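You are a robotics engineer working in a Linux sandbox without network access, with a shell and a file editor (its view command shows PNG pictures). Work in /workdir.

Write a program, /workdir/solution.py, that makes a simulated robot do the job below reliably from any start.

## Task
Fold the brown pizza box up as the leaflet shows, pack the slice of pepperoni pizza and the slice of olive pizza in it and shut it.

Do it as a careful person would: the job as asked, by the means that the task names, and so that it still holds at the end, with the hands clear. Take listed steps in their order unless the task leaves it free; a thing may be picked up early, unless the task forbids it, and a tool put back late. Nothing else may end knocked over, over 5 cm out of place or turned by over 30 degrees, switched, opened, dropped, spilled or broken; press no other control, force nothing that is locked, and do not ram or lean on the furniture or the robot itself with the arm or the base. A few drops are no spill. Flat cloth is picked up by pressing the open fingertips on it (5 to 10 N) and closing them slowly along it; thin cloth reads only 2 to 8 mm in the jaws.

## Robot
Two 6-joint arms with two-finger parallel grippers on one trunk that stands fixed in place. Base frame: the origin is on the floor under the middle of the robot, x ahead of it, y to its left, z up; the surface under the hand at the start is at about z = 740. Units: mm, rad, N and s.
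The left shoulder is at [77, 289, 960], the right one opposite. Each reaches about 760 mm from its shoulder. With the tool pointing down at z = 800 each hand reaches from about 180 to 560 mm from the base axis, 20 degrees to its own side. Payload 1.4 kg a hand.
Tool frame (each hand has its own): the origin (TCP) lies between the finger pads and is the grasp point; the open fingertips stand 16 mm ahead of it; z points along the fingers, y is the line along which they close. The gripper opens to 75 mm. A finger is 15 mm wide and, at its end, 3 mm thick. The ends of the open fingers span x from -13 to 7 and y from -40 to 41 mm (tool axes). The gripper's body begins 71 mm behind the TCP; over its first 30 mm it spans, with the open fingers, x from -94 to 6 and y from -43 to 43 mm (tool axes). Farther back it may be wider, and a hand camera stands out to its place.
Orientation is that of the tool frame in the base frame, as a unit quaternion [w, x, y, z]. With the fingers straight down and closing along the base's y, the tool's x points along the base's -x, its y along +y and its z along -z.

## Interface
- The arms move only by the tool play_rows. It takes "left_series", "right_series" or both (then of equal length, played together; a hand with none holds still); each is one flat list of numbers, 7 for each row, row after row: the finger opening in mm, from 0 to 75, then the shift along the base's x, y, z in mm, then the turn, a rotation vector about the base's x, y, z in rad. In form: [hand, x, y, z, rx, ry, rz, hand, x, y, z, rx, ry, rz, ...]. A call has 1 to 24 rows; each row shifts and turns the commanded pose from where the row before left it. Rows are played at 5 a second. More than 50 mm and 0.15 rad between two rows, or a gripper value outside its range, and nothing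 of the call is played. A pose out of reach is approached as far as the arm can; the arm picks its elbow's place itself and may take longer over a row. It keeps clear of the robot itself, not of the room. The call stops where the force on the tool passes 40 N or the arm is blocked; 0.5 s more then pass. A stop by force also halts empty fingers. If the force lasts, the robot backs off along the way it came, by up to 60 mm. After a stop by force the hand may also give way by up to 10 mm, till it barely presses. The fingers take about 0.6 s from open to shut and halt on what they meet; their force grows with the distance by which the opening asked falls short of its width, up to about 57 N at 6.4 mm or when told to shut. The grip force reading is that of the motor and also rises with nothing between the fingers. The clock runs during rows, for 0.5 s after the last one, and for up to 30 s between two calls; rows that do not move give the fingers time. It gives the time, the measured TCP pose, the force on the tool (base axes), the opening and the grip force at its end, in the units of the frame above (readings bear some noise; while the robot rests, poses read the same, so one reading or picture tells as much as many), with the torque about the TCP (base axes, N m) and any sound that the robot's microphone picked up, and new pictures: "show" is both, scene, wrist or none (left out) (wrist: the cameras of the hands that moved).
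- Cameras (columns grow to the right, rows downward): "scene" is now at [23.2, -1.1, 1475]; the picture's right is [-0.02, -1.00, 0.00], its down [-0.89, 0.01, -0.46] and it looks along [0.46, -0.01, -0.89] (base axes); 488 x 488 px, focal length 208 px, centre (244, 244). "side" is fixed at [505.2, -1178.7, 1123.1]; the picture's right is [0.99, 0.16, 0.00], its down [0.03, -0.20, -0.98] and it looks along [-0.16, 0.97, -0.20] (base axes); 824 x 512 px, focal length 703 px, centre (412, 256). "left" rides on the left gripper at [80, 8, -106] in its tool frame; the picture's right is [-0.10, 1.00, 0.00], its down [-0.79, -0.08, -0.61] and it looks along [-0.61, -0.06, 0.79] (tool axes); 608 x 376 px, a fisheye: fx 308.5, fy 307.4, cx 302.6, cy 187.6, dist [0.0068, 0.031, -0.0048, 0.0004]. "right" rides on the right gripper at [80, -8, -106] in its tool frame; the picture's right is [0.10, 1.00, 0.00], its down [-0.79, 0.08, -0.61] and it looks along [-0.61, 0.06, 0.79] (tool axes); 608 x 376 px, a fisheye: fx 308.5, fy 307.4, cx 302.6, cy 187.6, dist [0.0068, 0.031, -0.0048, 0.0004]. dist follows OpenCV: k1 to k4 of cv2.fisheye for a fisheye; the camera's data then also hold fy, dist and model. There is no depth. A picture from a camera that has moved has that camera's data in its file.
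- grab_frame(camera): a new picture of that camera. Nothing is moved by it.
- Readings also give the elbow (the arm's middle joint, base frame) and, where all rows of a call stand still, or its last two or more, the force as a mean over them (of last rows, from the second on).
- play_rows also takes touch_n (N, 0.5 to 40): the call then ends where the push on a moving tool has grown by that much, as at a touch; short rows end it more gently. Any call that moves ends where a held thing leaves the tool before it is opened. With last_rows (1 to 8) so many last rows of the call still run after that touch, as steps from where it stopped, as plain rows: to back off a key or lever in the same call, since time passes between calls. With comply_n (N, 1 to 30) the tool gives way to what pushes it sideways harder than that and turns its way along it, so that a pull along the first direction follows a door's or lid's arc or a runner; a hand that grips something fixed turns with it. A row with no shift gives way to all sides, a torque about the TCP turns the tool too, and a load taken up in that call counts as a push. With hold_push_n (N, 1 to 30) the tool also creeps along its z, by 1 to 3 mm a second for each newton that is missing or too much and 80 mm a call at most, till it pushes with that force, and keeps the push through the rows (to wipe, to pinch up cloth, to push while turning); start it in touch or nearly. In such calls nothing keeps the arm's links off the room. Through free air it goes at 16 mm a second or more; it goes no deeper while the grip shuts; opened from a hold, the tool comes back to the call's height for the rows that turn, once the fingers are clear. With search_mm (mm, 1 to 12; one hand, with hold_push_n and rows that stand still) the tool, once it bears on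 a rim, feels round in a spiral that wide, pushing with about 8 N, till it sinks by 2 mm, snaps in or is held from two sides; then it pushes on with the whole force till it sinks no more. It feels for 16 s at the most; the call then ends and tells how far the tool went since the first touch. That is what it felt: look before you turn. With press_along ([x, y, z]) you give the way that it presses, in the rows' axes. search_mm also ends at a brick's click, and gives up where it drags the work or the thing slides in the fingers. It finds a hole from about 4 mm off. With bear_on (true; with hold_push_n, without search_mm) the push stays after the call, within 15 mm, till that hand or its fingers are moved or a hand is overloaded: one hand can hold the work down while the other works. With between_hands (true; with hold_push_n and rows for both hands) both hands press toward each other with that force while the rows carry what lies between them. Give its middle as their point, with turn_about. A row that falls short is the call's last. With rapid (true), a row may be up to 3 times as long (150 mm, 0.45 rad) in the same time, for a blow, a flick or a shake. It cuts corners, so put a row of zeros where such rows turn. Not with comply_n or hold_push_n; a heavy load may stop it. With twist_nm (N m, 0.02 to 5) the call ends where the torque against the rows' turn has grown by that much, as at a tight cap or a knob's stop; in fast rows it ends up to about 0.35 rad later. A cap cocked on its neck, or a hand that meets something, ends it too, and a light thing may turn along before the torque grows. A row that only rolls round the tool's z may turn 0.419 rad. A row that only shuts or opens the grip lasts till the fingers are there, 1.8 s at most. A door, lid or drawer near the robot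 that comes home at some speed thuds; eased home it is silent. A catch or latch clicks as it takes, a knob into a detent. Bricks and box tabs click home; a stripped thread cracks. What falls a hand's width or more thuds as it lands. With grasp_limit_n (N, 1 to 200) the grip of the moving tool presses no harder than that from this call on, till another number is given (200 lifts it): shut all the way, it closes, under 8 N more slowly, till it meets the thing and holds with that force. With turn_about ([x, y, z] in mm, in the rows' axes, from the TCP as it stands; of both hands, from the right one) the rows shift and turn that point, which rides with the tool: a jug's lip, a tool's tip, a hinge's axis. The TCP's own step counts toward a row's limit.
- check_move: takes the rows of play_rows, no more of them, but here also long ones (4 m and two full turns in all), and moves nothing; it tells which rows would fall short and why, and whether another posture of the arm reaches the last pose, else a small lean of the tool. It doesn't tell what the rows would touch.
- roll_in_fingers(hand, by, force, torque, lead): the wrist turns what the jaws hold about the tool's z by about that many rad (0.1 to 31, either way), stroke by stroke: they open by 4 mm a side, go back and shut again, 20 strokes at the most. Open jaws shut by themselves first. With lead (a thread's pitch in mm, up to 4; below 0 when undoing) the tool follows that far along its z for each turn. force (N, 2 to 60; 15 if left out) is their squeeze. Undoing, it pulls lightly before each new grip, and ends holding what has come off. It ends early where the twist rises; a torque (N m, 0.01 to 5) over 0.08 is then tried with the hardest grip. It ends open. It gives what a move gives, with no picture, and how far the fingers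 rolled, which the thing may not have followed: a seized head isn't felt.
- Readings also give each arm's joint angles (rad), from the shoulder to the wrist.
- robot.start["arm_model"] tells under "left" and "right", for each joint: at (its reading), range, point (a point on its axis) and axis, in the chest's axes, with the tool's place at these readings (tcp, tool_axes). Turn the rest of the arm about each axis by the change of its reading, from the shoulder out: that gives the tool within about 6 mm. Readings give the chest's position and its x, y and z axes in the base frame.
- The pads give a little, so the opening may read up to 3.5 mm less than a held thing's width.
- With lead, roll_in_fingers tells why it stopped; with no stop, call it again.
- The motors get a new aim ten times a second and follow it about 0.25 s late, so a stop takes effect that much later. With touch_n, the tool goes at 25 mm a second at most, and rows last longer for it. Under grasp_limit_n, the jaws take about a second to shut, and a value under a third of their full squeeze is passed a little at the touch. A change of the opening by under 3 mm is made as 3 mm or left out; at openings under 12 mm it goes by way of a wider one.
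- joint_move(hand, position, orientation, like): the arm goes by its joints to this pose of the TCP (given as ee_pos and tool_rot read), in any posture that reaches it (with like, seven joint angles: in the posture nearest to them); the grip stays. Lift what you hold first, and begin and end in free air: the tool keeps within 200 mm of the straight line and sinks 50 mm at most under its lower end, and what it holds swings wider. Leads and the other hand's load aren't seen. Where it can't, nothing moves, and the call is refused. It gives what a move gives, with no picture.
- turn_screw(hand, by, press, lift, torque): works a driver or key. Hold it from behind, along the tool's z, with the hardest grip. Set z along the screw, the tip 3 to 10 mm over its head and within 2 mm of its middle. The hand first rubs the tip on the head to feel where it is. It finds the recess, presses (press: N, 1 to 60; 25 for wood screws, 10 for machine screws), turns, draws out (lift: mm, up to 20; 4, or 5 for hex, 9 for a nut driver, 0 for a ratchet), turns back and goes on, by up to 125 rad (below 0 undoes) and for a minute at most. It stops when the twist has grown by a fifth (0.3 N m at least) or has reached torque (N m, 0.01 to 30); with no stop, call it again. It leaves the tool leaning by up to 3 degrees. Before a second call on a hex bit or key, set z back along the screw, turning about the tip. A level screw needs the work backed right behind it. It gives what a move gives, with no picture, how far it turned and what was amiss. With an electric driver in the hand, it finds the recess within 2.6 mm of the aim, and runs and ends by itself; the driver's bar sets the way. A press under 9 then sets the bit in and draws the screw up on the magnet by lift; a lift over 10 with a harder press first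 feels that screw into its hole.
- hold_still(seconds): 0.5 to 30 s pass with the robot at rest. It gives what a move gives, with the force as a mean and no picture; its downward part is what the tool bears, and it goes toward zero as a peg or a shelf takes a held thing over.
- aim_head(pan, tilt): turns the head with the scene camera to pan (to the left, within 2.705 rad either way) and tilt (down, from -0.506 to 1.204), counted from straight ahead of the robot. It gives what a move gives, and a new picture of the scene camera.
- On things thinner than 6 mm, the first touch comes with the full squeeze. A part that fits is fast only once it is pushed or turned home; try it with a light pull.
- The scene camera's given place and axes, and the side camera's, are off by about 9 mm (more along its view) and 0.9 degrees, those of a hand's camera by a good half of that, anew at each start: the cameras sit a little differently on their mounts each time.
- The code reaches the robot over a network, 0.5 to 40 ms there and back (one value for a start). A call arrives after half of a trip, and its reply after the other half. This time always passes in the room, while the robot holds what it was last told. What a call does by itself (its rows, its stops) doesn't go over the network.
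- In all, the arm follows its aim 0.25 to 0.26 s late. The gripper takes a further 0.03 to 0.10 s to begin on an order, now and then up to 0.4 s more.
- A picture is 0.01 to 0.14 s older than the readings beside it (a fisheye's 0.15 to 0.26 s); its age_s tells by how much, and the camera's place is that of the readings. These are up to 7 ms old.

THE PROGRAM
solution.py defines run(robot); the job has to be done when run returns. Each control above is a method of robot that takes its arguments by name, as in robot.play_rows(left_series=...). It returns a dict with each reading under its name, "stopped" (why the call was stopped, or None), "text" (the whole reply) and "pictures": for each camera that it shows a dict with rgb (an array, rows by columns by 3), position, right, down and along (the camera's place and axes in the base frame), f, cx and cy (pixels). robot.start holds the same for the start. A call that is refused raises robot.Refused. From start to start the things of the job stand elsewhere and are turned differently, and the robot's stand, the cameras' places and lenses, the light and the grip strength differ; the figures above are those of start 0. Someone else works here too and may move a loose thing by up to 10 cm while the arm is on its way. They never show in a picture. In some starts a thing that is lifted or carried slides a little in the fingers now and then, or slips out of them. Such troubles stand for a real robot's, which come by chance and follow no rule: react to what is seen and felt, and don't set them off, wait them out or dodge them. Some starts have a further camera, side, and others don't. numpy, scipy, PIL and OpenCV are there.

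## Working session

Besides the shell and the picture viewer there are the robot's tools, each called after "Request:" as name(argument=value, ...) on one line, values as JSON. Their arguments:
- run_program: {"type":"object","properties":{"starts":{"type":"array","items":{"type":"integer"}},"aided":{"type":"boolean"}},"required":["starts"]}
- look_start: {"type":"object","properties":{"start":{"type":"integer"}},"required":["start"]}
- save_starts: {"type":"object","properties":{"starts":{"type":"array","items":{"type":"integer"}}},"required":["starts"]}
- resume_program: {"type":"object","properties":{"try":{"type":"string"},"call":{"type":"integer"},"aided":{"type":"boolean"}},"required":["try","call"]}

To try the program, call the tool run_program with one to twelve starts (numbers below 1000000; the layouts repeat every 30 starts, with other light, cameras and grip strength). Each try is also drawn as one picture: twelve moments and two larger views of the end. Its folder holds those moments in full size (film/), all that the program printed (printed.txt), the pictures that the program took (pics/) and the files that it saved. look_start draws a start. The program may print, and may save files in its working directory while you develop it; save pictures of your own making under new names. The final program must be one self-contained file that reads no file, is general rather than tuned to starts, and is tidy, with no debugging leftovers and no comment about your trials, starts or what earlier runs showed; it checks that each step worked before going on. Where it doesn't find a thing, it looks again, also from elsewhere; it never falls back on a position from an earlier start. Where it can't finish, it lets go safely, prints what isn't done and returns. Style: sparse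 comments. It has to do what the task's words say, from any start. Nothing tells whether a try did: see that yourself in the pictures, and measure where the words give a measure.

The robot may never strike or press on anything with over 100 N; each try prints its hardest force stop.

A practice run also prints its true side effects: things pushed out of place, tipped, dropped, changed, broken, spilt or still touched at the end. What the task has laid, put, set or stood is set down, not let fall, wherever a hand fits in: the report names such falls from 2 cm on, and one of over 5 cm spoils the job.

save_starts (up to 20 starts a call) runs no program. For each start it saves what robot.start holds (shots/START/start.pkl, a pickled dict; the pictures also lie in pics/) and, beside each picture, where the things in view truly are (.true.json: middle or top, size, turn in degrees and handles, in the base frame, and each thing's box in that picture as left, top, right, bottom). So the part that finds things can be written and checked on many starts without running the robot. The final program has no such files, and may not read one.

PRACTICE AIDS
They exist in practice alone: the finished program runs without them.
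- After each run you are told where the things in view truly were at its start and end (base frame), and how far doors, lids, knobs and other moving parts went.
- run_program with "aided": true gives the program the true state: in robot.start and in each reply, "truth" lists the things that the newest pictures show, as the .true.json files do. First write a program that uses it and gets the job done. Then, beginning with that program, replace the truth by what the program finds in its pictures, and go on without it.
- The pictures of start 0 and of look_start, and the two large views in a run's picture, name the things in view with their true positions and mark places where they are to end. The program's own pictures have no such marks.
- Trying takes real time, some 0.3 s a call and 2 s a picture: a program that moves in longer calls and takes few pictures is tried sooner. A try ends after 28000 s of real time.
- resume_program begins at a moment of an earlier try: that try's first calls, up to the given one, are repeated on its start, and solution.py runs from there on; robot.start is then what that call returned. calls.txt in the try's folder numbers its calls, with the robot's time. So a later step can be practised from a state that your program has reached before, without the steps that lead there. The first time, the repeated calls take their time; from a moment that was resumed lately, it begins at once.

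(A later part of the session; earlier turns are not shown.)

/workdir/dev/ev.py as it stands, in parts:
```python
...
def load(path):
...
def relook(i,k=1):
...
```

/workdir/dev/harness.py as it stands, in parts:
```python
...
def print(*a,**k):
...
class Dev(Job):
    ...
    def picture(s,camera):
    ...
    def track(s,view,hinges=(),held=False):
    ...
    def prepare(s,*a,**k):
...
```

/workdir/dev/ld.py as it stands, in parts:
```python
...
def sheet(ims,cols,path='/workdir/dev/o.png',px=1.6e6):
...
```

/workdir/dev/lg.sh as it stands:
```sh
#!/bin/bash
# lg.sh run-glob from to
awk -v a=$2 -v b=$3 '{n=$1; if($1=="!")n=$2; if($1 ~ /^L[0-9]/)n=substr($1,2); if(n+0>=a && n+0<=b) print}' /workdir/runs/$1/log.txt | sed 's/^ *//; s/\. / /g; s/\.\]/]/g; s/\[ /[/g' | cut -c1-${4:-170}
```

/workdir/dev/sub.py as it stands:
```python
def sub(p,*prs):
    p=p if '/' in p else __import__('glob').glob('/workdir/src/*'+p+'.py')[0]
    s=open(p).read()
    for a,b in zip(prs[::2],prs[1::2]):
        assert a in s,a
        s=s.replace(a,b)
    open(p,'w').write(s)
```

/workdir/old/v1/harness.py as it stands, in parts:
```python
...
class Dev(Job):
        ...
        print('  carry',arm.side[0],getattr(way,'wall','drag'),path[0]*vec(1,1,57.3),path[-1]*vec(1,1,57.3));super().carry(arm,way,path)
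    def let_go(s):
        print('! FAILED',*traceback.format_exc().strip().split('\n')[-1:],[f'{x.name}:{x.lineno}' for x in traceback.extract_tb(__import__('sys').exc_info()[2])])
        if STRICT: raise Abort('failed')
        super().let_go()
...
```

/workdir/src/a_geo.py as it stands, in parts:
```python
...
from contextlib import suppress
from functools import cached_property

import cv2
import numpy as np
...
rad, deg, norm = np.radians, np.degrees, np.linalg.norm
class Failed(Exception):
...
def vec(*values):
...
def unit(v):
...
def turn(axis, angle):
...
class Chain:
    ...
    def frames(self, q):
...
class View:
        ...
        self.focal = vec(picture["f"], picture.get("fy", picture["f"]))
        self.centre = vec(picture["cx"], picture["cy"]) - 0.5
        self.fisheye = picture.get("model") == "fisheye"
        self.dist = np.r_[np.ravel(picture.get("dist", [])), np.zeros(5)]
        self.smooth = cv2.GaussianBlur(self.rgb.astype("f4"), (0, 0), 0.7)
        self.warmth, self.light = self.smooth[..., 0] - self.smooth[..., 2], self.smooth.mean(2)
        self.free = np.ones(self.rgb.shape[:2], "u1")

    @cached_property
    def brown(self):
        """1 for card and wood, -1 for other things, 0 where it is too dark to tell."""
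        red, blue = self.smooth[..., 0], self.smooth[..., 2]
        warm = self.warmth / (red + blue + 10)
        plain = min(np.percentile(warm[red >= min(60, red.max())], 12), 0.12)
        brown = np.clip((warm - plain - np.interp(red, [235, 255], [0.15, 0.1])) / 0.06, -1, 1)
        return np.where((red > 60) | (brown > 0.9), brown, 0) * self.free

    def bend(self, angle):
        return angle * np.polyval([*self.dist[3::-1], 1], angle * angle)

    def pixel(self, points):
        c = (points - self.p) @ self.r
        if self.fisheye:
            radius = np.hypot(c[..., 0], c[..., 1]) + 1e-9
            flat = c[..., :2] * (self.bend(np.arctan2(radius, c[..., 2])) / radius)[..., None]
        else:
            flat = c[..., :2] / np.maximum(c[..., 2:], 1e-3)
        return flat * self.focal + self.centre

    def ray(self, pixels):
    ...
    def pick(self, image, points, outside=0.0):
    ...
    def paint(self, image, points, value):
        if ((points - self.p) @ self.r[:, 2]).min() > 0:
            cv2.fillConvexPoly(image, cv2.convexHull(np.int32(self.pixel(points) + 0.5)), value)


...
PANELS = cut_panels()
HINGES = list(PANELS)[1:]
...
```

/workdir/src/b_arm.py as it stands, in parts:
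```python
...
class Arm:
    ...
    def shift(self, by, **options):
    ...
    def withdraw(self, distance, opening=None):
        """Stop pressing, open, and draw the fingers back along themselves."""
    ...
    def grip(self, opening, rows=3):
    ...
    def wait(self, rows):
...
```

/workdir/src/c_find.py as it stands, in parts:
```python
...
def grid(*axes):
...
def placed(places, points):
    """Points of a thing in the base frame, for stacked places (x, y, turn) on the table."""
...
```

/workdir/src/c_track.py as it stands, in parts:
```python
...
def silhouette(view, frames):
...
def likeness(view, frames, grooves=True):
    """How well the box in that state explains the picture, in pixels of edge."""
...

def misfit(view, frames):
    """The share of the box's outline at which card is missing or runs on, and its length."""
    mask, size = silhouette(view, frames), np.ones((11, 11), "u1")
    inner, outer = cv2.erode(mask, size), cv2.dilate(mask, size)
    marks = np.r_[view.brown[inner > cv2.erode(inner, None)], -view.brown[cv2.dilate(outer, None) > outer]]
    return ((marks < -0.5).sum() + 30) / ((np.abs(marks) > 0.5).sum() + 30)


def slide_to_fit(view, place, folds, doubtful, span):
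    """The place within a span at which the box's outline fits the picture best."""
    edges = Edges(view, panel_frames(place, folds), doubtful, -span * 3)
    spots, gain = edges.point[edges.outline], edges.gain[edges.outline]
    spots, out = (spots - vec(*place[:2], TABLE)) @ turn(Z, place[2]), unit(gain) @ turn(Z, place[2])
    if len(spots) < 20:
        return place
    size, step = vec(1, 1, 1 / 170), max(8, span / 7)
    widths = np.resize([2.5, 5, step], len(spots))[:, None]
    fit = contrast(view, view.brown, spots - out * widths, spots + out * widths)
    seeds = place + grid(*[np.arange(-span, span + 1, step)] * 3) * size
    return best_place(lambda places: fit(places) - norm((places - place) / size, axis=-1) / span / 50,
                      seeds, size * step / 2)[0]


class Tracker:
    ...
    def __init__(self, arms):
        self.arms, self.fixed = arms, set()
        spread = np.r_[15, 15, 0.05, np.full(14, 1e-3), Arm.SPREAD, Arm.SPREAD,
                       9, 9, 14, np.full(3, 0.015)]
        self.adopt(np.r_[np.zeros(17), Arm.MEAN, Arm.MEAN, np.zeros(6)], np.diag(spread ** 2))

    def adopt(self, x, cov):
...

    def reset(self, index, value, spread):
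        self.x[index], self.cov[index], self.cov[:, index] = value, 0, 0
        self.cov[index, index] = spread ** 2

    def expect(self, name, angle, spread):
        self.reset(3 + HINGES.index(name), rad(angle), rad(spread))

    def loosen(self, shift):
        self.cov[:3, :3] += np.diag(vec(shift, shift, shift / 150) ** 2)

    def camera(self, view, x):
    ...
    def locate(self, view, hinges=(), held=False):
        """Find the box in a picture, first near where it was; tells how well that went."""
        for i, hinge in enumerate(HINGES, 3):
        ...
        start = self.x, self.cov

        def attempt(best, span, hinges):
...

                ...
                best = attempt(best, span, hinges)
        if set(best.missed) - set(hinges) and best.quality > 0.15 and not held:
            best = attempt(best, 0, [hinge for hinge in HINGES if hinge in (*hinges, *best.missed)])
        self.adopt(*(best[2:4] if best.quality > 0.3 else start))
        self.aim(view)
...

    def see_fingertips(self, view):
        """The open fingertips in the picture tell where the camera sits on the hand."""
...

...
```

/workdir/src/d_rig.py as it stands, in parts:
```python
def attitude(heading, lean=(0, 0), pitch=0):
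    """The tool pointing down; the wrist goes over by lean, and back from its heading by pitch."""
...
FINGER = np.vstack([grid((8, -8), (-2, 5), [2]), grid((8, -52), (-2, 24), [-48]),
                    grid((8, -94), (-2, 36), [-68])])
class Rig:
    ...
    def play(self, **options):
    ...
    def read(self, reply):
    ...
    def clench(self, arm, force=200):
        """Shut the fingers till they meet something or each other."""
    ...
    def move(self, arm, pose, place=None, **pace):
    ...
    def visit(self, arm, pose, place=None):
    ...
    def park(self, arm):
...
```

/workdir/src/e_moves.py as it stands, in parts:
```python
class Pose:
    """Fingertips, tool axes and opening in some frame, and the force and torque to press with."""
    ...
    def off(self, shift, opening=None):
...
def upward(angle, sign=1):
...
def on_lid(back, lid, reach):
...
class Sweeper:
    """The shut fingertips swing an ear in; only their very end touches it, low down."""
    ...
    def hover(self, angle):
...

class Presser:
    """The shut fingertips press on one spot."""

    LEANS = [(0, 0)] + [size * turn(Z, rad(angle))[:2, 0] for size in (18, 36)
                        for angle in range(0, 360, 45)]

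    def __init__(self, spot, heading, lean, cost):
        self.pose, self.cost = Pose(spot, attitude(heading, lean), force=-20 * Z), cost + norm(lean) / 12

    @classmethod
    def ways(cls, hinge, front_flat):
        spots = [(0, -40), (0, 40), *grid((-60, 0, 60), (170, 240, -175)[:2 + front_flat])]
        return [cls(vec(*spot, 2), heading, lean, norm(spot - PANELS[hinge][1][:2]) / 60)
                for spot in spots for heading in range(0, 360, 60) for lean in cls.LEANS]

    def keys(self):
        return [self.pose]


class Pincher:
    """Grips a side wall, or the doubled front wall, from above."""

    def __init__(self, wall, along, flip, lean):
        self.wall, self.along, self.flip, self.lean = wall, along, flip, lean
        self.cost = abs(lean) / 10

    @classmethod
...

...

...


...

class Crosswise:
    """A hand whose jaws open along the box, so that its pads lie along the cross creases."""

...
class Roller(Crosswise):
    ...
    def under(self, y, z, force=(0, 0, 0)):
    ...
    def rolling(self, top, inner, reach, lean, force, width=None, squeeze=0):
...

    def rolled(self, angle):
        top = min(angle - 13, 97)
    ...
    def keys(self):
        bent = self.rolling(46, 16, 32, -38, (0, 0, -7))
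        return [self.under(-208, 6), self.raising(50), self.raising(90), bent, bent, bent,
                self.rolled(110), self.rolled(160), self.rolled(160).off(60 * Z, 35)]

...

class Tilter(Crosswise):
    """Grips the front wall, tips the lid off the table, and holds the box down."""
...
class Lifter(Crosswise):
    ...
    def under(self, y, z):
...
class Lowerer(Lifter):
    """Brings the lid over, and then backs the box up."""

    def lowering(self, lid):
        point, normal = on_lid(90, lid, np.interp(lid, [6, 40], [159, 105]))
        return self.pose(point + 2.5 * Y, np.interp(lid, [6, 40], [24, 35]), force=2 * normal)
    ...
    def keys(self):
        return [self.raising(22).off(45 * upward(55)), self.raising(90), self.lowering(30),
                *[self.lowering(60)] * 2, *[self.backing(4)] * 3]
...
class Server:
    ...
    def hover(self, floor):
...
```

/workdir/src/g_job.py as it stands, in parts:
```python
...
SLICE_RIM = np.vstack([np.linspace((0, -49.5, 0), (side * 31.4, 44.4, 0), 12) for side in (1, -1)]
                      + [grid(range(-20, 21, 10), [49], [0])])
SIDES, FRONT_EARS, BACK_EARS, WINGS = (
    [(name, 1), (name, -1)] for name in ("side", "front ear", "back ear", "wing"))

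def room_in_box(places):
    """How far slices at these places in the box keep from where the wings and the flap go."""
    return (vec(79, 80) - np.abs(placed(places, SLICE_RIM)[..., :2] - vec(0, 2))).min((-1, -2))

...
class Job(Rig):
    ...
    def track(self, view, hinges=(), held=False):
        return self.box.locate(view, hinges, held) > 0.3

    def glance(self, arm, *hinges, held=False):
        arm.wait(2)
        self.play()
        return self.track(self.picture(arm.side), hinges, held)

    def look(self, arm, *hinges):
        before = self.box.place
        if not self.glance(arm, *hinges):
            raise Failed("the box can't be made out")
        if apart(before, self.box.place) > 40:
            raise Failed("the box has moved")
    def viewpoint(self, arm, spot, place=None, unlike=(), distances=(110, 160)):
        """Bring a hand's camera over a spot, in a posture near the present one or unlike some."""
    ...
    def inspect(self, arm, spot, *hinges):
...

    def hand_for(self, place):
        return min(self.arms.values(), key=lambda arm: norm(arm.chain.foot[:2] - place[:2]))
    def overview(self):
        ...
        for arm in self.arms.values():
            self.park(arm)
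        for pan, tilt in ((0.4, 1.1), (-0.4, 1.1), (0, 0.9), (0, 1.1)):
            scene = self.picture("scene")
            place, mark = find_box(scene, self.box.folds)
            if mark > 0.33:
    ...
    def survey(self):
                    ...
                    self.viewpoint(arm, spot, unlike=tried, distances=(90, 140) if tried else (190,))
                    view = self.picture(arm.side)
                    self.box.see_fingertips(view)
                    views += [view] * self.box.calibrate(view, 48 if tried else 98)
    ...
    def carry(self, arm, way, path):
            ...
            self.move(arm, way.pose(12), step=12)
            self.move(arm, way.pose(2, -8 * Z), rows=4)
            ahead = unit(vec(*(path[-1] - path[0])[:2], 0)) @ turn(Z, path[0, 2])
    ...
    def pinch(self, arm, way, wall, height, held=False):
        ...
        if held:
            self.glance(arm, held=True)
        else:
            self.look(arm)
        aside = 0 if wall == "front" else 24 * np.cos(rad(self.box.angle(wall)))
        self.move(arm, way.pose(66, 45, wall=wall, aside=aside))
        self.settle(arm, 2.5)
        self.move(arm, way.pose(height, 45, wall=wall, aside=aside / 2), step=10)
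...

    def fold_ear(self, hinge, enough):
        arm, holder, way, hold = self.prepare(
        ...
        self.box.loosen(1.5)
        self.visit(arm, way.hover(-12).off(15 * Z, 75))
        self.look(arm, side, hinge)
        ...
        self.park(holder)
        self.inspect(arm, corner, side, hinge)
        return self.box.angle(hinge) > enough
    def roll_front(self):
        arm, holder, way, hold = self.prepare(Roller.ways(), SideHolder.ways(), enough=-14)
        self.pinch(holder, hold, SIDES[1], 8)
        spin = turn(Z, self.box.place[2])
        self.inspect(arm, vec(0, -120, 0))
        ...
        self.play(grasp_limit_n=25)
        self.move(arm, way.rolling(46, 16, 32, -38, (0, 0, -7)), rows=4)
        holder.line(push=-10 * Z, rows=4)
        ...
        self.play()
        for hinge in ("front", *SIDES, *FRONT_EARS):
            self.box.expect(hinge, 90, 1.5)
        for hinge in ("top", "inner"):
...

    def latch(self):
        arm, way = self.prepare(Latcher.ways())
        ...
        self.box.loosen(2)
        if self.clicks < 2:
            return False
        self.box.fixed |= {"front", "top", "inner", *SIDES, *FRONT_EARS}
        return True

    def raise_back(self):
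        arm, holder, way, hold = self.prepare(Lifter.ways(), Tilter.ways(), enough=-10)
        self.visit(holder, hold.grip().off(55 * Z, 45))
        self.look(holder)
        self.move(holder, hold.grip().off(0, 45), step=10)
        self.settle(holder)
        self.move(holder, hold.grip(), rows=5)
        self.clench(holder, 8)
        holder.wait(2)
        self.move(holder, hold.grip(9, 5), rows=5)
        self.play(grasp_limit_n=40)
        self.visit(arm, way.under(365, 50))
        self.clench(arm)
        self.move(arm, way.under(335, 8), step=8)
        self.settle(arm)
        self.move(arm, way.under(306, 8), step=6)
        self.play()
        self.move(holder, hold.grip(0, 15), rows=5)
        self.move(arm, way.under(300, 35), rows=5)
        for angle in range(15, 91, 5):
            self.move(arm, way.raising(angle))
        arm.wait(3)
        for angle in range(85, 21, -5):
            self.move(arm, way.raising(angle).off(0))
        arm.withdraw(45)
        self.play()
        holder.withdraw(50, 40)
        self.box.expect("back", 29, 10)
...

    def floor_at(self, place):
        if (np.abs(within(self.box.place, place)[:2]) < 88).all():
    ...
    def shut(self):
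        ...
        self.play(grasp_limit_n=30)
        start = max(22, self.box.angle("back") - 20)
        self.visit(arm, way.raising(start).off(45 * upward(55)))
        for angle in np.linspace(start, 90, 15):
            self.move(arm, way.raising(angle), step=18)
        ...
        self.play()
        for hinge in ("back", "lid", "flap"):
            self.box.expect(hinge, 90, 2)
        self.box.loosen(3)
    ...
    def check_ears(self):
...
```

```bash
cd /workdir && python3 - <<'E'
import sys,re;sys.path.insert(0,'dev')
from sub import sub
sub('find','reach[seen.sum(1) > 25].max(initial=50)','reach[view.pick(view.free, lines).sum(1) > 15].max(initial=50)')
E
dev/lg.sh 066_start2 634 870 150 | grep "^L\|^!" | head -30; grep "^  S[0-9]\|carry\|plan" runs/066_start2/log.txt | grep -v "carry:" | tail -42 | cut -c1-150; echo;  dev/lg.sh 066_start2 895 950 200 | grep -v "park\|insp"; grep "^  L" runs/066_start{8,26}/log.txt | grep "lid=9"
```

```text
L655 r ok0.42 e[-5   1.7  0 ] top=89-17 back=31+5 lid=-0-5 BAD
L664 r ok0.45 e[-4   0.2  0.1] top=89-18 lid=-0-4 BAD
L704 r NO0.07 e[-4   0.2  0.1] top=89-18 lid=-0-4 BAD
! 704 FAILED the box can't be made out pack:2151 serve:2173 look:1718
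L717 r ok0.57 e[-4.7  1.4  0.2] top=89-18 BAD
L739 r NO0.15 e[-4.7  1.4  0.2] top=89-18 BAD
! 739 FAILED the box can't be made out pack:2151 serve:2173 look:1718
L751 r ok0.59 e[-5.3  0.9  0.3] top=89-18 BAD
L774 r NO-0.10 e[-5.3  0.9  0.3] top=89-18 back=28+6 BAD
! 774 FAILED the box can't be made out pack:2151 serve:2173 look:1718
L787 r ok0.64 e[-5.2  1.3  0.2] top=89-18 BAD
L809 r NO0.08 e[-5.2  1.3  0.2] top=89-18 BAD
! 809 FAILED the box can't be made out pack:2151 serve:2173 look:1718
L824 r ok0.64 e[-5.1  0.8  0.3] top=89-18 BAD
L848 r ok0.59 e[-6.3  0   0.3] top=89-18 BAD
L859 r ok0.52 e[-7.4 -0.3  0.3] top=89-18 BAD
L866 r NO0.21 e[-7.4 -0.3  0.3] top=89-18 BAD
! 866 FAILED the box can't be made out shut:2222 prepare:2427 prepare:1820 carry:2430 carry:1827 pinch:1852 look:1718
L869 r NO0.30 e[-7.4 -0.3  0.3] top=89-18 BAD
  S670 pepperoni [ 660.2 -153.1   36.5] 0.60 [295.5   5.1 146.9]
  S670 pepperoni [ 659.5 -153.6   37.3] 0.60 [294.9   4.7 147.7]
  S674 pepperoni [ 363.7 -158.4 -110.4] 0.90 [-0.9 -0.2 -0. ]
  S674 pepperoni [ 363.8 -158.4 -111.2] 0.90 [-0.9 -0.1 -0.8]
  S677 olive [ 668.3 -138.7 -145.2] 0.43 [  9.6  12.7 177.2]
  S677 olive [ 668.4 -138.7 -144. ] 0.43 [  9.7  12.7 178.4]
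  S686 olive [ 613.8 -191.9   32. ] 0.85 [ 3.4 -0.9 -1.6]
  S686 olive [ 613.8 -191.8   32.1] 0.85 [ 3.4 -0.8 -1.4]
  plan [ 350.9 -189.4  -23.1] r:Servergri[ 0. 30. -8.],ber[-12. -42.   1.],cos2.0 0s
  S690 olive [ 610.5 -199.5   31.8] 0.81 [ 0.  -8.5 -1.8]
  S690 olive [ 610.3 -199.5   31.8] 0.81 [-0.1 -8.5 -1.8]
  S721 olive [ 608.2 -195.7   31.4] 0.83 [-1.2 -4.7 -1.2]
  S721 olive [ 608.3 -195.7   31.4] 0.83 [-1.1 -4.7 -1.2]
  plan [ 350.3 -188.2  -23. ] r:Servergri[ 0. 30. -8.],ber[-12. -42.   1.],cos2.0 0s
  S725 olive [ 610.5 -199.1   29.8] 0.81 [ 1.1 -8.1 -2.8]
  S725 olive [ 610.5 -199.1   29.6] 0.81 [ 1.1 -8.1 -3. ]
  S755 olive [ 609.7 -192.6   30.7] 0.81 [-0.7 -4.6 -1.8]
  S755 olive [ 609.7 -192.6   30.8] 0.81 [-0.7 -4.6 -1.8]
  plan [ 349.6 -188.6  -22.9] r:Servergri[ 0. 40. -4.],ber[-42. -12.   4.],cos3.0 0s
  S759 olive [ 610.9 -198.3   31.5] 0.78 [  0.5 -10.3  -1.1]
  S759 olive [ 611.  -198.5   31.4] 0.79 [  0.6 -10.5  -1.2]
  S791 olive [ 611.9 -190.5   31.9] 0.81 [-0.6 -4.5 -0.7]
  S791 olive [ 611.8 -190.6   31.8] 0.81 [-0.6 -4.6 -0.8]
  plan [ 349.7 -188.2  -23. ] r:Servergri[ 0. 30. -8.],ber[-42. -12.   4.],cos5.0 0s
  S795 olive [ 613.5 -194.    31.8] 0.81 [ 1.1 -8.  -0.8]
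  S795 olive [ 613.5 -194.    31.8] 0.81 [ 1.1 -8.  -0.7]
  S828 olive [ 612.8 -188.4   29.5] 0.80 [ 0.3 -5.3 -2.1]
  S828 olive [ 612.9 -188.5   29.6] 0.80 [ 0.4 -5.4 -2. ]
  plan [ 349.8 -188.7  -22.9] r:Servergri[180.   0. -12.],ber[-24. -18.   4.],cos5.0 0s
  S833 olive [ 607.4 -180.2   30.7] 0.87 [-5.   2.8 -0.9]
  S833 olive [ 607.5 -180.1   30.9] 0.86 [-5.   2.9 -0.7]
  S861 pepperoni [ 361.8 -160.6 -110.4] 0.90 [-2.8 -2.4  0. ]
  S861 pepperoni [ 361.9 -160.7 -110.4] 0.90 [-2.8 -2.4  0. ]
  S861 olive [ 320.3 -199.5 -145.7] 0.86 [-5.1 -5.5 -1.3]
  S861 olive [ 320.3 -199.4 -145.8] 0.86 [-5.  -5.5 -1.4]
  carry r ('side', 1) [ 347.6 -189.7  -22.9] [ 347.8 -170.    -3.4]
  carry r ('side', 1) [ 347.7 -188.3  -23.3] [ 347.2 -172.8   -6.8]
  plan [ 348.1 -174.    -7.5] l:Lowereroff0.0,fli0.0,pit0.0,cos0.0 r:Tuckeroff0.0,fli0.0,pit0.0,cos1.0 5s
  plan [ 347.8 -176.3   -6.9] l:Lowereroff0.0,fli0.0,pit0.0,cos0.0 r:Tuckeroff0.0,fli0.0,pit0.0,cos1.0 1s
  plan [ 351.4 -182.7   -8.7] l:Lowereroff-20.0,fli0.0,pit0.0,cos1.0 r:Tuckeroff0.0,fli0.0,pit0.0,cos1.0 1s
  plan [ 361.3 -195.1   -6. ] l:Lowereroff0.0,fli0.0,pit10.0,cos2.0 r:Tuckeroff0.0,fli0.0,pit0.0,cos1.0 1s
  plan [ 371.9 -162.3   -9.3] l:Lowereroff-40.0,fli0.0,pit0.0,cos3.0 r:Tuckeroff0.0,fli0.0,pit10.0,cos1.0 1s

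L896 r ok0.40 e[-8.5 -2.6 -0 ] top=89-19 back=28+4 be+=89-4 be-=89-5 BAD
897 shut:2224 r[-2 -120 80] lag[1.8 0.2 1 ] w8.6 g0.1 F[-0 -0 0] |  343 -166 741 -7.0 0
898 shut:2226 r[-3 -97 54] lag[3 -0.2 -0.4] w8.6 g0.0 F[-0 -0 0] |  343 -166 741 -7.0 0
899 shut:2226 r[1 -97 54] lag[-1.7 -0.1 -0.3] w8.6 g0.0 F[-2 0 1] |  343 -166 741 -7.0 0
900 shut:2226 r[1 -97 55] lag[-1.1 -0.1 -1 ] w8.6 g0.1 F[-1 0 -0] |  343 -166 741 -7.0 0
901 shut:2226 r[-1 -97 54] lag[1 -0.6 -0.3] w8.6 g0.1 F[0 0 1] |  343 -166 741 -7.0 0
902 shut:2229 r[1 -92 44] lag[-1.1 1.5 2.4] w9.7 g4.6 F[-1 -6 18] |  343 -166 741 -7.0 0
903 shut:2231 l[1 316 122] lag[-2 -2.9 0.7] w0.0 g38.9 F[-1 -0 -0] |  343 -166 741 -7.0 0
904 shut:2236 l[4 76 211] lag[-4 -72.6 -108.6] w0.0 g39.1 F[-3 2 -1] | back=90 lid=8 343 -166 741 -7.0 0
905 shut:2236 l[1 1 102] lag[-0.8 2.5 0.2] w0.0 g39.7 F[-3 2 1] | lid=63 343 -166 741 -7.0 0
906 shut:2239 r[4 -151 52] lag[-4.3 -0.3 -1.5] w8.6 g0.0 F[-1 2 1] |  343 -165 741 -7.0 0
907 shut:2243 r[1 -74 186] lag[-0.9 -4.2 -3 ] w75.1 g0.0 F[-1 -0 -0] |  343 -165 741 -7.0 0
908 shut:2244 r[0 -76 184] lag[0 -2 -1.5] w75.1 g0.0 F[0 -0 -1] |  343 -165 741 -7.0 0
L909 r NO0.21 e[-8.7 -3.4 -0.1] top=89-18 lid=63-6 flap=57-4 be+=90-5 be-=90-6 BAD
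910 shut:2248 r[2 -62 151] lag[-1.9 -1.2 -1.1] w34.3 g0.0 F[-1 0 1] |  343 -165 741 -7.0 0
911 shut:2248 r[0 -62 147] lag[-0.4 -0.5 2.1] w34.3 g0.1 F[1 1 -0] |  343 -165 741 -7.0 0
912 shut:2248 r[-2 -63 148] lag[2 -0.3 1.6] w34.3 g0.1 F[1 0 1] |  343 -165 741 -7.0 0
913 shut:2248 r[-2 -63 148] lag[2.4 -0.2 1.5] w34.3 g0.1 F[2 -0 -0] |  343 -165 741 -7.0 0
914 shut:2251 r[-1 -62 128] lag[1.2 -1.2 1.2] w34.3 g0.0 F[-1 1 0] |  343 -165 741 -7.0 0
915 shut:2255 l[1 106 40] lag[-1 -2.6 1.4] w0.0 g39.5 F[0 1 1] |  343 -165 741 -7.0 0
916 shut:2255 l[2 104 41] lag[-2.4 0.1 -0.6] w0.0 g39.1 F[2 -1 0] |  343 -165 741 -7.0 0
917 shut:2255 l[2 103 41] lag[-2.5 0.1 -0.3] w0.0 g39.0 F[3 -1 0] |  343 -165 741 -7.0 0
918 shut:2255 l[1 104 41] lag[-0.9 -0.9 0 ] w0.0 g40.1 F[2 0 -0] |  343 -165 741 -7.0 0
919 shut:2257 l[4 98 43] lag[-4.5 -2.8 -2.2] w0.0 g39.4 F[-2 1 2] | flap=59 343 -166 741 -7.0 0
920 shut:2261 l[4 97 43] lag[-3.8 -2 -2.3] w0.0 g39.7 F[-1 3 -0] r[-2 -63 114] lag[1.5 -1.5 0 ] w34.6 g0.8 F[0 -2 2] | lid=67 flap=71 343 -166 741 -7.0 0
921 shut:2261 l[3 97 43] lag[-3.4 -1.3 -1.9] w0.0 g40.0 F[0 4 2] r[-1 -65 113] lag[0.9 -0.1 1.3] w34.3 g0.7 F[-0 -2 2] |  343 -167 741 -7.0 0
922 shut:2261 l[3 97 42] lag[-2.8 -1.6 -1.4] w0.0 g39.8 F[-0 3 2] r[-1 -65 113] lag[0.9 -0.1 1.3] w34.6 g0.2 F[-1 -1 2] |  343 -167 741 -7.0 0
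923 shut:2261 l[4 96 43] lag[-3.7 -1 -2.1] w0.0 g39.9 F[-3 5 -0] r[-1 -64 99] lag[1 0.2 0.8] w34.6 g1.1 F[1 -3 2] | lid=71 flap=84 343 -167 741 -7.0 0
924 shut:2261 l[3 97 43] lag[-3.3 -1.2 -2 ] w0.0 g40.0 F[-0 5 1] r[-1 -64 99] lag[1 0.2 0.8] w34.6 g0.9 F[-0 -4 1] |  343 -167 741 -7.0 0
925 shut:2261 l[3 97 43] lag[-2.9 -1.4 -2 ] w0.0 g39.8 F[-1 5 2] r[-0 -64 99] lag[0.6 0 0.8] w34.6 g1.1 F[0 -4 1] |  343 -167 741 -7.0 0
926 shut:2261 l[3 96 43] lag[-3.1 -0.9 -2.3] w0.0 g39.7 F[-1 6 2] r[-1 -62 87] lag[1.3 0.2 -0.5] w34.6 g1.2 F[1 -5 3] | lid=75 flap=99 343 -167 741 -7.0 0
927 shut:2261 l[3 96 43] lag[-3 -0.7 -2.1] w0.0 g39.5 F[-2 6 1] r[-1 -62 85] lag[1.1 0.2 0.9] w34.8 g1.8 F[-0 -5 2] |  343 -167 741 -7.0 0
928 shut:2261 l[2 97 43] lag[-2.4 -1.1 -1.6] w0.0 g39.7 F[1 6 2] r[-1 -62 85] lag[0.9 0.7 0.9] w34.6 g1.7 F[-1 -4 2] |  343 -167 741 -7.0 0
929 shut:2261 l[3 96 43] lag[-3.1 -0.9 -2.3] w0.0 g39.8 F[-1 5 1] r[-1 -62 76] lag[1.4 -1 -1.3] w34.6 g2.1 F[0 -2 2] | lid=78 343 -167 741 -7.0 0
930 shut:2261 l[3 97 43] lag[-3.3 -1.1 -2.1] w0.0 g39.7 F[0 4 1] r[-1 -62 74] lag[1.4 -1 0.1] w34.6 g1.1 F[0 -3 2] |  343 -167 741 -7.0 0
931 shut:2261 l[3 96 43] lag[-3 -0.8 -2 ] w0.0 g39.0 F[1 5 -0] r[-2 -62 73] lag[1.9 -1 1.5] w34.6 g1.7 F[-1 -4 2] |  343 -167 741 -7.0 0
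932 shut:2261 l[3 96 43] lag[-3 -0.7 -2.1] w0.0 g39.9 F[-1 4 -0] r[-1 -64 66] lag[1.4 -0.8 -0.2] w34.6 g1.3 F[0 -3 2] | lid=82 flap=97 343 -168 741 -7.0 0
933 shut:2261 l[2 96 43] lag[-2.3 -0 -2.1] w0.0 g39.6 F[-1 5 1] r[-2 -65 66] lag[2 -0.1 0.1] w34.6 g1.4 F[-0 -3 2] |  343 -168 741 -7.0 0
934 shut:2261 l[2 96 43] lag[-2.3 -0 -2.1] w0.0 g39.6 F[0 5 1] r[-2 -65 66] lag[2 -0.1 0.1] w34.6 g1.7 F[-0 -4 1] |  343 -168 741 -7.0 0
935 shut:2268 l[2 94 43] lag[-1.9 1.7 -1.7] w0.0 g39.9 F[-1 1 0] r[-3 -68 47] lag[2.7 3.4 2.9] w0.3 g0.2 F[-0 -0 3] | back=88 lid=95 flap=85 342 -173 741 -6.0 0
936 shut:2268 r[-3 -68 47] lag[2.7 3.4 2.9] w0.3 g0.3 F[1 -2 3] |  342 -173 741 -6.0 0
937 shut:2268 r[-3 -68 47] lag[2.8 3 2.8] w0.3 g0.2 F[-1 -1 3] |  342 -173 741 -6.0 0
938 shut:2272 l[8 114 102] lag[-9.2 -0.2 -11.4] w0.0 g40.1 F[-0 -0 -1] r[3 -79 99] lag[-3.5 0.9 -0.9] w0.3 g0.0 F[1 1 -0] |  342 -173 741 -6.0 0
L942 r ok0.45 e[-8.1  1.5 -0 ] top=89-18 lid=95-51 flap=85+5 BAD
L946 r ok0.36 e[-7.4  2   0 ] top=89-18 back=88+2 lid=95-50 flap=85+5 be-=89-5 BAD
947 shut:2224 r[-7 -121 79] lag[6.6 3.2 1.9] w8.6 g0.0 F[0 0 1] |  342 -173 741 -6.0 0
948 shut:2226 r[-3 -97 54] lag[2.6 -0.2 -0.6] w8.6 g0.0 F[0 0 1] |  342 -173 741 -6.0 0
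949 shut:2226 r[1 -97 53] lag[-1.2 -0 0.9] w8.6 g0.1 F[-1 0 0] |  342 -173 741 -6.0 0
950 shut:2226 r[2 -97 56] lag[-2.3 -0.4 -2.2] w8.6 g0.1 F[1 -1 -1] |  342 -173 741 -6.0 0
runs/066_start8/log.txt:  L732 r ok0.83 e[ 3.1 -4.1 -0.4] lid=94-7 flap=85-11 BAD
runs/066_start26/log.txt:  L662 r ok0.65 e[-0.8  0.5 -0.4] inner=91+9 lid=95-6 flap=85+5 BAD
```

```bash
cd /workdir && rm -f dev/o.png; python3 - <<'E'
import sys;sys.path.insert(0,'dev')
from ev import *
ims=[]
for i in '66:2:942 66:2:866 66:2:909 66:16:313'.split():
    ims.append(relook(i));j,v,r=load(i);b=v.brown
    ims.append(np.uint8(np.dstack([b*127+128]*3)))
    print([(p,v.rgb[p[1],p[0]]) for p in ((470,35),(330,265),(540,280),(400,100))] if '866' in i else '')
sheet(ims,2,px=1.3e6)
E
```

```text
66:2:942 0.44 [-8.1  1.5 -0. ] top=89-18 lid=95-51 flap=85+5

66:2:866 0.22 [-7.4 -0.3  0.3] top=89-18
[((470, 35), array([85, 77, 74], dtype=uint8)), ((330, 265), array([253, 218, 154], dtype=uint8)), ((540, 280), array([213, 207, 207], dtype=uint8)), ((400, 100), array([51, 32, 18], dtype=uint8))]
66:2:909 0.22 [-8.7 -3.4 -0.1] top=89-18 lid=63-6 flap=57-4 be+=90-5 be-=90-6

66:16:313 0.46 [ 0.8 -3.4  0.2] front=0+115
```

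View /workdir/dev/o.png

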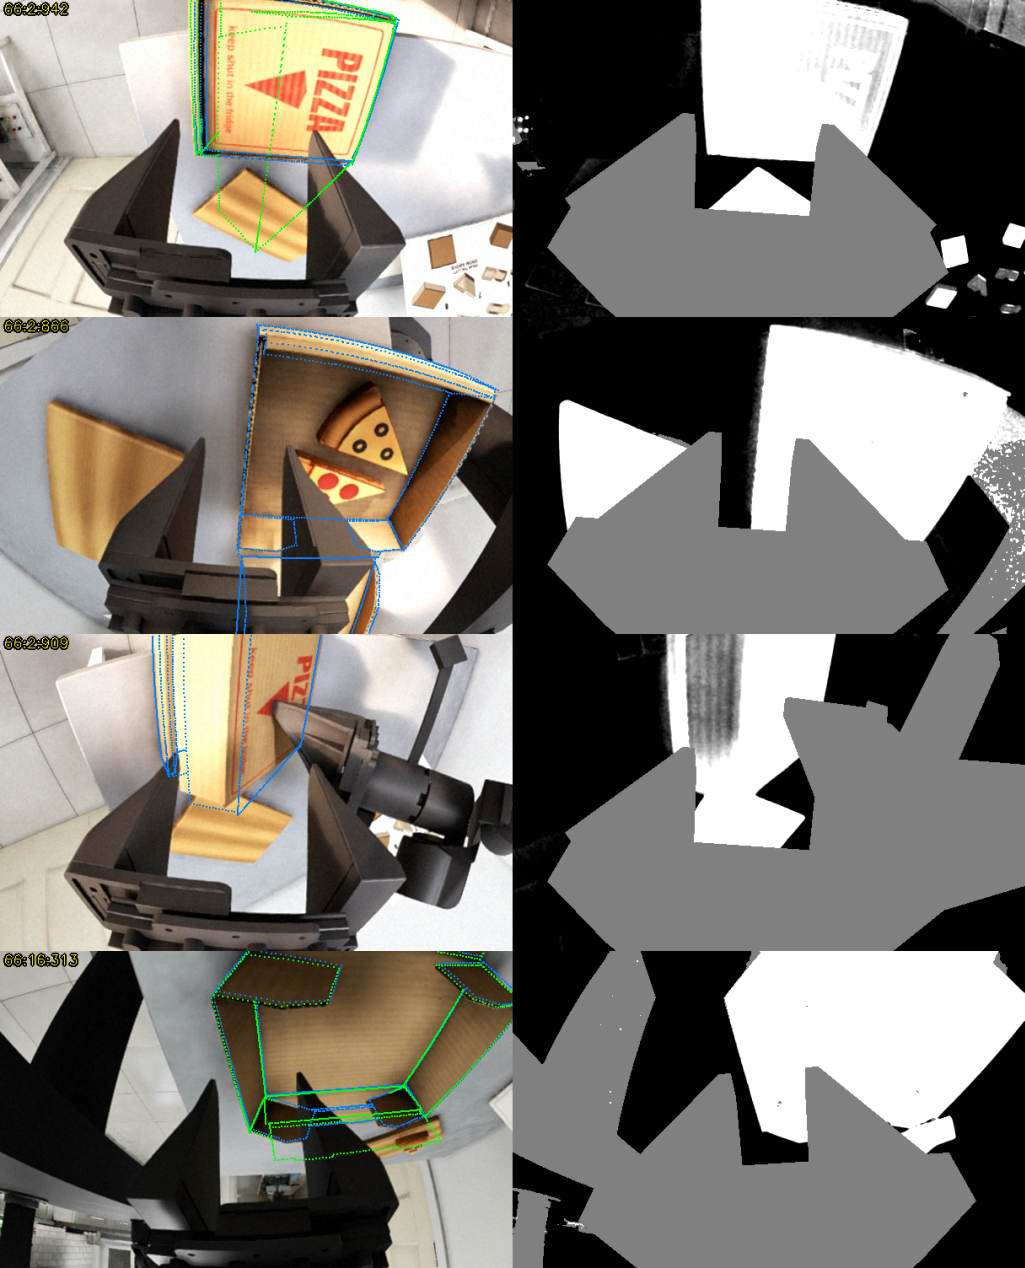

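```bash
cd /workdir && cat dev/tr.py dev/tr2.txt | cut -c1-330
```

```text
"""Evaluate Tracker.locate on recorded looks: tr.py pattern"""
exec(open('/workdir/dev/ev.py').read())
from multiprocessing import Pool
def one(p):
    rec=pickle.load(open(p,'rb')) if p.endswith('pkl') else None
    if rec and (rec['hinges'] is None or rec['offset'] is None): return None
    job,v,rec=load(p);t0=time.process_time();job.box.fixed=rec.get('fixed',set());v.log=[];w=job.box.locate(v,rec['hinges'],rec.get('held',False));dt=time.process_time()-t0
    t=rec['place'];k=vec(1,1,57.3)
    e=(job.box.place-t-rec['offset'])*k if t is not None else np.zeros(3);e0=(rec['x'][:3]-t-rec['offset'])*k if t is not None else np.zeros(3)
    A={h:(a,job.box.angle(h)-a,job.box.spread(h)) for h,a in rec['live'].items()}
    return dict(id=rec['id'],by='/'.join(rec['by'][-2:]),w=w,e=e,e0=e0,A=A,H=rec['hinges'],log=v.log,dt=dt,tilt=rec['T'].get('brown pizza box',{}).get('tilt'),x=job.box.x,cam=(v.p,v.r),sd=np.sqrt(np.diag(job.box.cov)[:3]))
def bad(r): return np.abs(r['e']*vec(1,1,2)).max()>6 or any(abs(r['A'][h][1])>5 for h in r['H'] if h in r['A'])
def line(r): return f"{r['id']} {r['by']} w{r['w']:.2f} e{r['e']} from{np.round(r['e0'])} t{r['tilt']} "+' '.join(f'{short(h)}={a:.0f}{d:+.0f}~{s:.0f}' for h,(a,d,s) in r['A'].items() if h in r['H'] or abs(d)>6)+' '+' '.join('/'.join(str(v) for v in l) for l in r['log'])
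if __name__=='__main__':
    with Pool(2) as pool: R=[r for r in pool.map(one,paths(sys.argv[1]),8) if r]
    pickle.dump(R,open('/tmp/tr.pkl','wb'))
    print(len(R),'bad',sum(map(bad,R)),'time',np.mean([r['dt'] for r in R]))
    for by in sorted({r['by'] for r in R}):
        S=[r for r in R if r['by']==by];print(by,len(S),'bad',sum(map(bad,S)),'w',np.round(np.percentile([r['w'] for r in S],[50,90,100])*100),'e',np.percentile([norm(r['e'][:2]) for r in S],[50,90,100]))
for kind in ('side','wing','flap','front ear','back ear','back','front','lid'):
  D=np.array([r['A'][h] for r in R for h in r['H'] if h in r['A'] and (h==kind or h[0]==kind)])
  if not len(D): continue
  print(kind,end=': ')
  for a,b in ((-5,5),(5,25),(25,45),(45,65),(65,80),(80,130)):
    d=D[(D[:,0]>=a)&(D[:,0]<b),1]
    if len(d): print(f'{a}-{b} n{len(d)}',np.round(np.percentile(d,[0,15,50,85,100])).astype(int),end='; ')
  print()
print('w',np.round(100*np.percentile([r['w'] for r in R],[0,2,5,10,25,50,90])))
for r in R:
  if np.abs(r['e']*vec(1,1,2)).max()>6.5 or any(abs(r['A'][h][1])>10 for h in r['H'] if h in r['A']) or r['w']<.4: print(line(r)[:200])
```

```bash
cd /workdir && cp -r src old/v2 && python3 - <<'E'
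import sys,re;sys.path.insert(0,'dev')
from sub import sub
def between(p,a,b,new):
    import glob;p=glob.glob('/workdir/src/*'+p+'.py')[0];s=open(p).read();i=s.index(a);j=s.index(b,i);open(p,'w').write(s[:i]+new+s[j:])
open('dev/sub.py','a').write('''
def between(p,a,b,new):
    p=__import__('glob').glob('/workdir/src/*'+p+'.py')[0];s=open(p).read();i=s.index(a);j=s.index(b,i);open(p,'w').write(s[:i]+new+s[j:])
''')
between('geo','    @cached_property\n    def brown','    def bend','''    @cached_property
    def tint(self):
        """Above 0 for card and wood, below 0 for other things, 0 where it is too dark to tell."""
        red, blue = self.smooth[..., 0], self.smooth[..., 2]
        warm = self.warmth / (red + blue + 10)
        plain = min(np.percentile(warm[red >= min(60, red.max())], 12), 0.12)
        tint = (warm - plain - np.interp(red, [235, 255], [0.15, 0.08])) / 0.06
        return np.where((red > 60) | (tint > 0.9), tint, 0) * self.free

    @cached_property
    def brown(self):
        return np.clip(self.tint, -1, 1)

''')
sub('geo','''        if ((points - self.p) @ self.r[:, 2]).min() > 0:
            cv2''','''        points = points[unit(points - self.p) @ self.r[:, 2] > 0.1]
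        if len(points):
            cv2''')
between('track','def misfit','def slide_to_fit','''def misfit(view, frames):
    """The share of the box's outline at which card is missing or runs on."""
    mask, size = silhouette(view, frames), np.ones((11, 11), "u1")
    inner, outer = cv2.erode(mask, size), cv2.dilate(mask, size)
    inner, outer = view.tint[inner > cv2.erode(inner, None)], view.tint[cv2.dilate(outer, None) > outer]
    return ((inner < -0.7).sum() + (outer > 1.3).sum() + 30) / (np.count_nonzero(np.r_[inner, outer]) + 30)


''')
sub('track','self.arms, self.fixed = arms, set()','self.arms, self.fixed = arms, set(HINGES)',
'''    def expect(self, name, angle, spread):
        self.reset(3 + HINGES.index(name), rad(angle), rad(spread))
''','''    def expect(self, name, angle, spread):
        i = 3 + HINGES.index(name)
        self.x[i], self.cov[i], self.cov[:, i] = rad(angle), 0, 0
        self.cov[i, i] = rad(spread) ** 2
        self.fixed = self.fixed - {name} if spread else self.fixed | {name}
''','''    def reset(self, index, value, spread):
        self.x[index], self.cov[index], self.cov[:, index] = value, 0, 0
        self.cov[index, index] = spread ** 2

''','',
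'''        if set(best.missed) - set(hinges) and best.quality > 0.15 and not held:
            best = attempt(best, 0, [hinge for hinge in HINGES if hinge in (*hinges, *best.missed)])
''','''        if set(best.missed) - set(hinges) and not held:
            refolded = attempt(best, 0, [hinge for hinge in HINGES if hinge in (*hinges, *best.missed)])
            best = refolded if best.quality > 0.15 or refolded.quality > 0.5 else best
''',
'''    def see_fingertips''','''    def recognise(self, view, states):
        """Which of some sets of folds the picture shows; None if it shows none of them."""
        start, fits = (self.x, self.cov), []
        for state in states:
            self.adopt(start[0].copy(), start[1].copy())
            for hinge, (angle, spread) in state.items():
                self.expect(hinge, angle, spread)
            if self.locate(view, held=True) > 0.3:
                fits.append((likeness(view, self.frames(), False), state, self.fixed, self.x, self.cov))
        _, state, self.fixed, *fit = max(fits, key=lambda fit: fit[0], default=(0, None, self.fixed, *start))
        self.adopt(*fit)
        return state

    def see_fingertips''')
between('moves','class Presser:','class Pincher:','''class Presser:
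    """The shut fingertips press on one spot."""

    LEANS = [(0, 0)] + [size * turn(Z, rad(angle))[:2, 0] for size in (18, 36)
                        for angle in range(0, 360, 45)]

    def __init__(self, spot, heading, lean, cost):
        self.spot, self.r, self.cost = spot, attitude(heading, lean), cost + norm(lean) / 12

    @classmethod
    def ways(cls, spots, best):
        return [cls(vec(*spot, 2), heading, lean, norm(spot - best[:2]) / 60)
                for spot in spots for heading in range(0, 360, 60) for lean in cls.LEANS]

    def clears_walls(self):
        hull = self.spot + (FINGER[:, None] * grid([1], (1, -1), (0.7, 1))).reshape(-1, 3) @ self.r.T
        return np.abs(hull[hull[:, 2] < 56, :2]).max() < 76

    def pose(self, height=0, force=0):
        return Pose(self.spot + height * Z, self.r, force=-force * Z)

    def keys(self):
        return [self.pose(0, 20)]


''')
between('moves','class Tilter','    def lowering','''class Lowerer(Crosswise):
    """The shut fingers lift the end of the lid, bring it over, and then back the box up."""

    OFFSETS, PITCHES = (-40, -20, 0, 20, 40), (-15, 0, 10, 20, 30)

    def raising(self, back, lid=6):
        edge, normal = on_lid(back, lid, 173)
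        depth = np.interp(back, [30, 70], [14, 30])
        return self.pose(edge - depth * upward(max(back + lid, 62)) + 2.5 * Y,
                         np.interp(back, [30, 90], [35, 24]), force=1.2 * normal)

''')
sub('moves','[6, 40], [159, 105]','[6, 40], [143, 105]','self.raising(22).off(45 * upward(55)), self.raising(90)','self.raising(8).off(60 * upward(55)), self.raising(90)',
'''class Crosswise:''','''class Hoister(Pincher):
    """Lifts the lid by a wing, so near to its crease that only the back wall's crease gives."""

    @classmethod
    def ways(cls, wings):
        ways = []
        for wing, along, lean, top, last in product(wings, (-40, -20), (0, 20), (58, 66, 74), (25, 40)):
            ways.append(cls(wing, along, 180, lean))
            ways[-1].top, ways[-1].last, ways[-1].cost = top, last, along / 12 - top / 4
        return ways

    def raised(self, angle, force=0):
        spin, crease = turn(X, rad(angle)), PANELS["back"][1]
        r = attitude(270, (0, np.interp(angle, [0, self.top], [self.lean, self.last]) - angle))
        return Pose(crease + spin @ (self.pose(22).p - crease) + 8 * r[:, 2], r, force=force * spin[:, 2])

    def keys(self):
        return [self.pose(72, 45), *(self.raised(share * self.top, 3) for share in (0, 0.5, 1, 1))]


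class Crosswise:''',
'''    def rolled(self, angle):''','''    def bent(self, out=0):
        """Drawn outward, the ridge creases further although the ears hold the inner wall up."""
        pose = self.rolling(46, 16, 32, -38, (0, -out, -7))
        pose.p += out * vec(0, -18, -9)
        return pose

    def rolled(self, angle):''',
'''        bent = self.rolling(46, 16, 32, -38, (0, 0, -7))
        return [self.under(-208, 6), self.raising(50), self.raising(90), bent, bent, bent,
''','''        return [self.under(-208, 6), self.raising(50), self.raising(90), *[self.bent()] * 3,
''')
sub('geo','from functools import cached_property\n','from functools import cached_property\nfrom itertools import product\n')
sub('job','''

def room_in_box''','''ROLLED = dict.fromkeys(("front", "top", "inner", *SIDES, *FRONT_EARS), (90, 0))
UNROLLED = {"front": (46, 9), "top": (45, 12), "inner": (52, 12),
            **dict.fromkeys(SIDES, (76, 3)), **dict.fromkeys(FRONT_EARS, (86, 7))}
SHUT = {"back": (88, 1), "lid": (94, 3), "flap": (85, 0), **dict.fromkeys(WINGS, (93, 0))}
OPEN = {"back": (42, 9), "lid": (42, 9), "flap": (58, 9)}


def room_in_box''',
'''        return self.box.locate(view, hinges, held) > 0.3
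''','''        return self.box.locate(view, hinges, held) > 0.3

    def box_picture(self, arm):
        """A hand's picture, in which other things of the card's colour are marked, too."""
        view = self.picture(arm.side)
        view.paint(view.free, placed(self.board, grid((-82, 0, 82), range(-132, 133, 66), (0, 22))), 0)
        if arm.load:
            (p, r), grip = arm.pose(), arm.load[0]
            rim = np.vstack([SLICE_RIM * vec(1.3, 1.2, 1) + height * Z for height in (-8, 24)])
            view.paint(view.free, p + (rim - grip.p) @ grip.r @ r.T, 0)
        return view
''','self.track(self.picture(arm.side)','self.track(self.box_picture(arm)',
'''                    view = self.picture(arm.side)
                    self.box.see''','''                    view = self.box_picture(arm)
                    self.box.see''',
'''    def hand_for(self''','''    def turned_out(self, arm, hoped, feared):
        """Look whether the box has the folds hoped for."""
        tried = []
        self.box.loosen(3)
        for _ in range(4):
            self.viewpoint(arm, vec(0, -40, 35), unlike=tried)
            state = self.box.recognise(self.box_picture(arm), (hoped, feared))
            if state:
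                return state is hoped
            tried.append(arm.q)
        raise Failed("the box can't be made out")

    def hand_for(self''',
'self.move(arm, way.pose(2, -8 * Z), rows=4)','self.move(arm, way.pose(2, -8 * Z), rows=7)')
between('job','    def fold_ear','        self.visit(arm, way.hover(-12)','''    def hold_down(self, arm, way):
        self.visit(arm, way.pose(60))
        self.clench(arm)
        self.move(arm, way.pose(16), step=15)
        self.move(arm, way.pose(5), step=5)
        self.move(arm, way.pose(1, 4), rows=4)
        self.move(arm, way.pose(0, 20))
        self.play()
        self.box.loosen(1.5)

    def fold_ear(self, hinge, enough):
        side, root = PANELS[hinge][:2]
        spots = [(0, -40), (0, 40), *grid((-60, 0, 60), (170, 240, -175)[:2 + (self.box.angle("front") < 10)])]
        arm, holder, way, hold = self.prepare(
            Sweeper.ways(hinge, self.box.folds), Presser.ways(spots, root), enough=-16)
        self.hold_down(holder, hold)
''')
sub('job','self.inspect(arm, corner, side, hinge)','self.inspect(arm, root * vec(0.6, 1, 0) + 20 * Z, side, hinge)',
'''        self.pinch(holder, hold, SIDES[1], 8)
''','''        self.pinch(holder, hold, SIDES[0], 8)
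        holder.withdraw(65, 35)
        self.box.expect(SIDES[0], 77, 3)
        self.pinch(holder, hold, SIDES[1], 8)
''','self.move(arm, way.rolling(46, 16, 32, -38, (0, 0, -7)), rows=4)','self.move(arm, way.bent(), rows=4)',
'''        self.glance(arm, held=True)
        for angle in range(70, 161, 10):''','''        self.glance(arm, held=True)
        self.move(arm, way.bent(1), rows=8)
        arm.wait(2)
        self.play()
        self.move(arm, way.rolled(70), rows=8)
        for angle in range(80, 161, 10):''')
between('job','        for hinge in ("front", *SIDES, *FRONT_EARS):\n            self.box.expect(hinge, 90, 1.5)','    def latch','''        return self.turned_out(holder, ROLLED, UNROLLED)

''')
sub('job','''        if self.clicks < 2:
            return False
        self.box.fixed |= {"front", "top", "inner", *SIDES, *FRONT_EARS}
        return True
''','''        return self.clicks > 1
''')
between('job','    def raise_back','    def floor_at','''    def raise_back(self):
        holds = [way for way in Presser.ways(grid((-40, 0, 40), (-20, 15)), 15 * Y) if way.clears_walls()]
        arm, holder, way, hold = self.prepare(Hoister.ways(WINGS), holds, enough=-10, moving="back")
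        self.inspect(holder, 20 * Z)
        self.hold_down(holder, hold)
        wing, start = self.pinch(arm, way, way.wall, 14), self.box.angle("back")
        for angle in np.linspace(start, way.top, 16):
            self.move(arm, way.raised(angle, 3.5))
        arm.wait(3)
        self.play()
        for angle in np.linspace(way.top, 20, 10):
            self.move(arm, way.raised(angle))
        arm.withdraw(50, 30)
        self.play()
        holder.withdraw(0)
        holder.shift(72 * Z, step=20)
        self.box.expect(way.wall, wing, 3)
        self.box.expect("back", 20, 8)
        self.box.loosen(3)
        self.park(arm)
        self.inspect(holder, vec(0, 60, 40), "back")
        if self.box.angle("back") > 11:
            return True
        self.check_ears()
        return False

''')
sub('job','''        start = max(22, self.box.angle("back") - 20)
        self.visit(arm, way.raising(start).off(45 * upward(55)))
        for angle in np.linspace(start, 90, 15):''','''        start = max(2, self.box.angle("back") - 11)
        self.visit(arm, way.raising(start).off(60 * upward(55)))
        for angle in np.linspace(start, 90, 18):''')
between('job','        for hinge in ("back", "lid", "flap"):\n            self.box.expect(hinge, 90, 2)','    def let_go','''        self.park(arm)
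        return self.turned_out(tucker, SHUT, OPEN) and self.box.angle("lid") > 85

''')
E
grep -n "expect\|fixed" dev/harness.py | cut -c1-120
```

```text
49:        view.rec.update(hinges=hinges,held=held,fixed=set(s.box.fixed));pickle.dump(view.rec,open(f'v/{view.rec["n"]:
61:                if RESCUE: s.box.expect(h,v,1.5)
```

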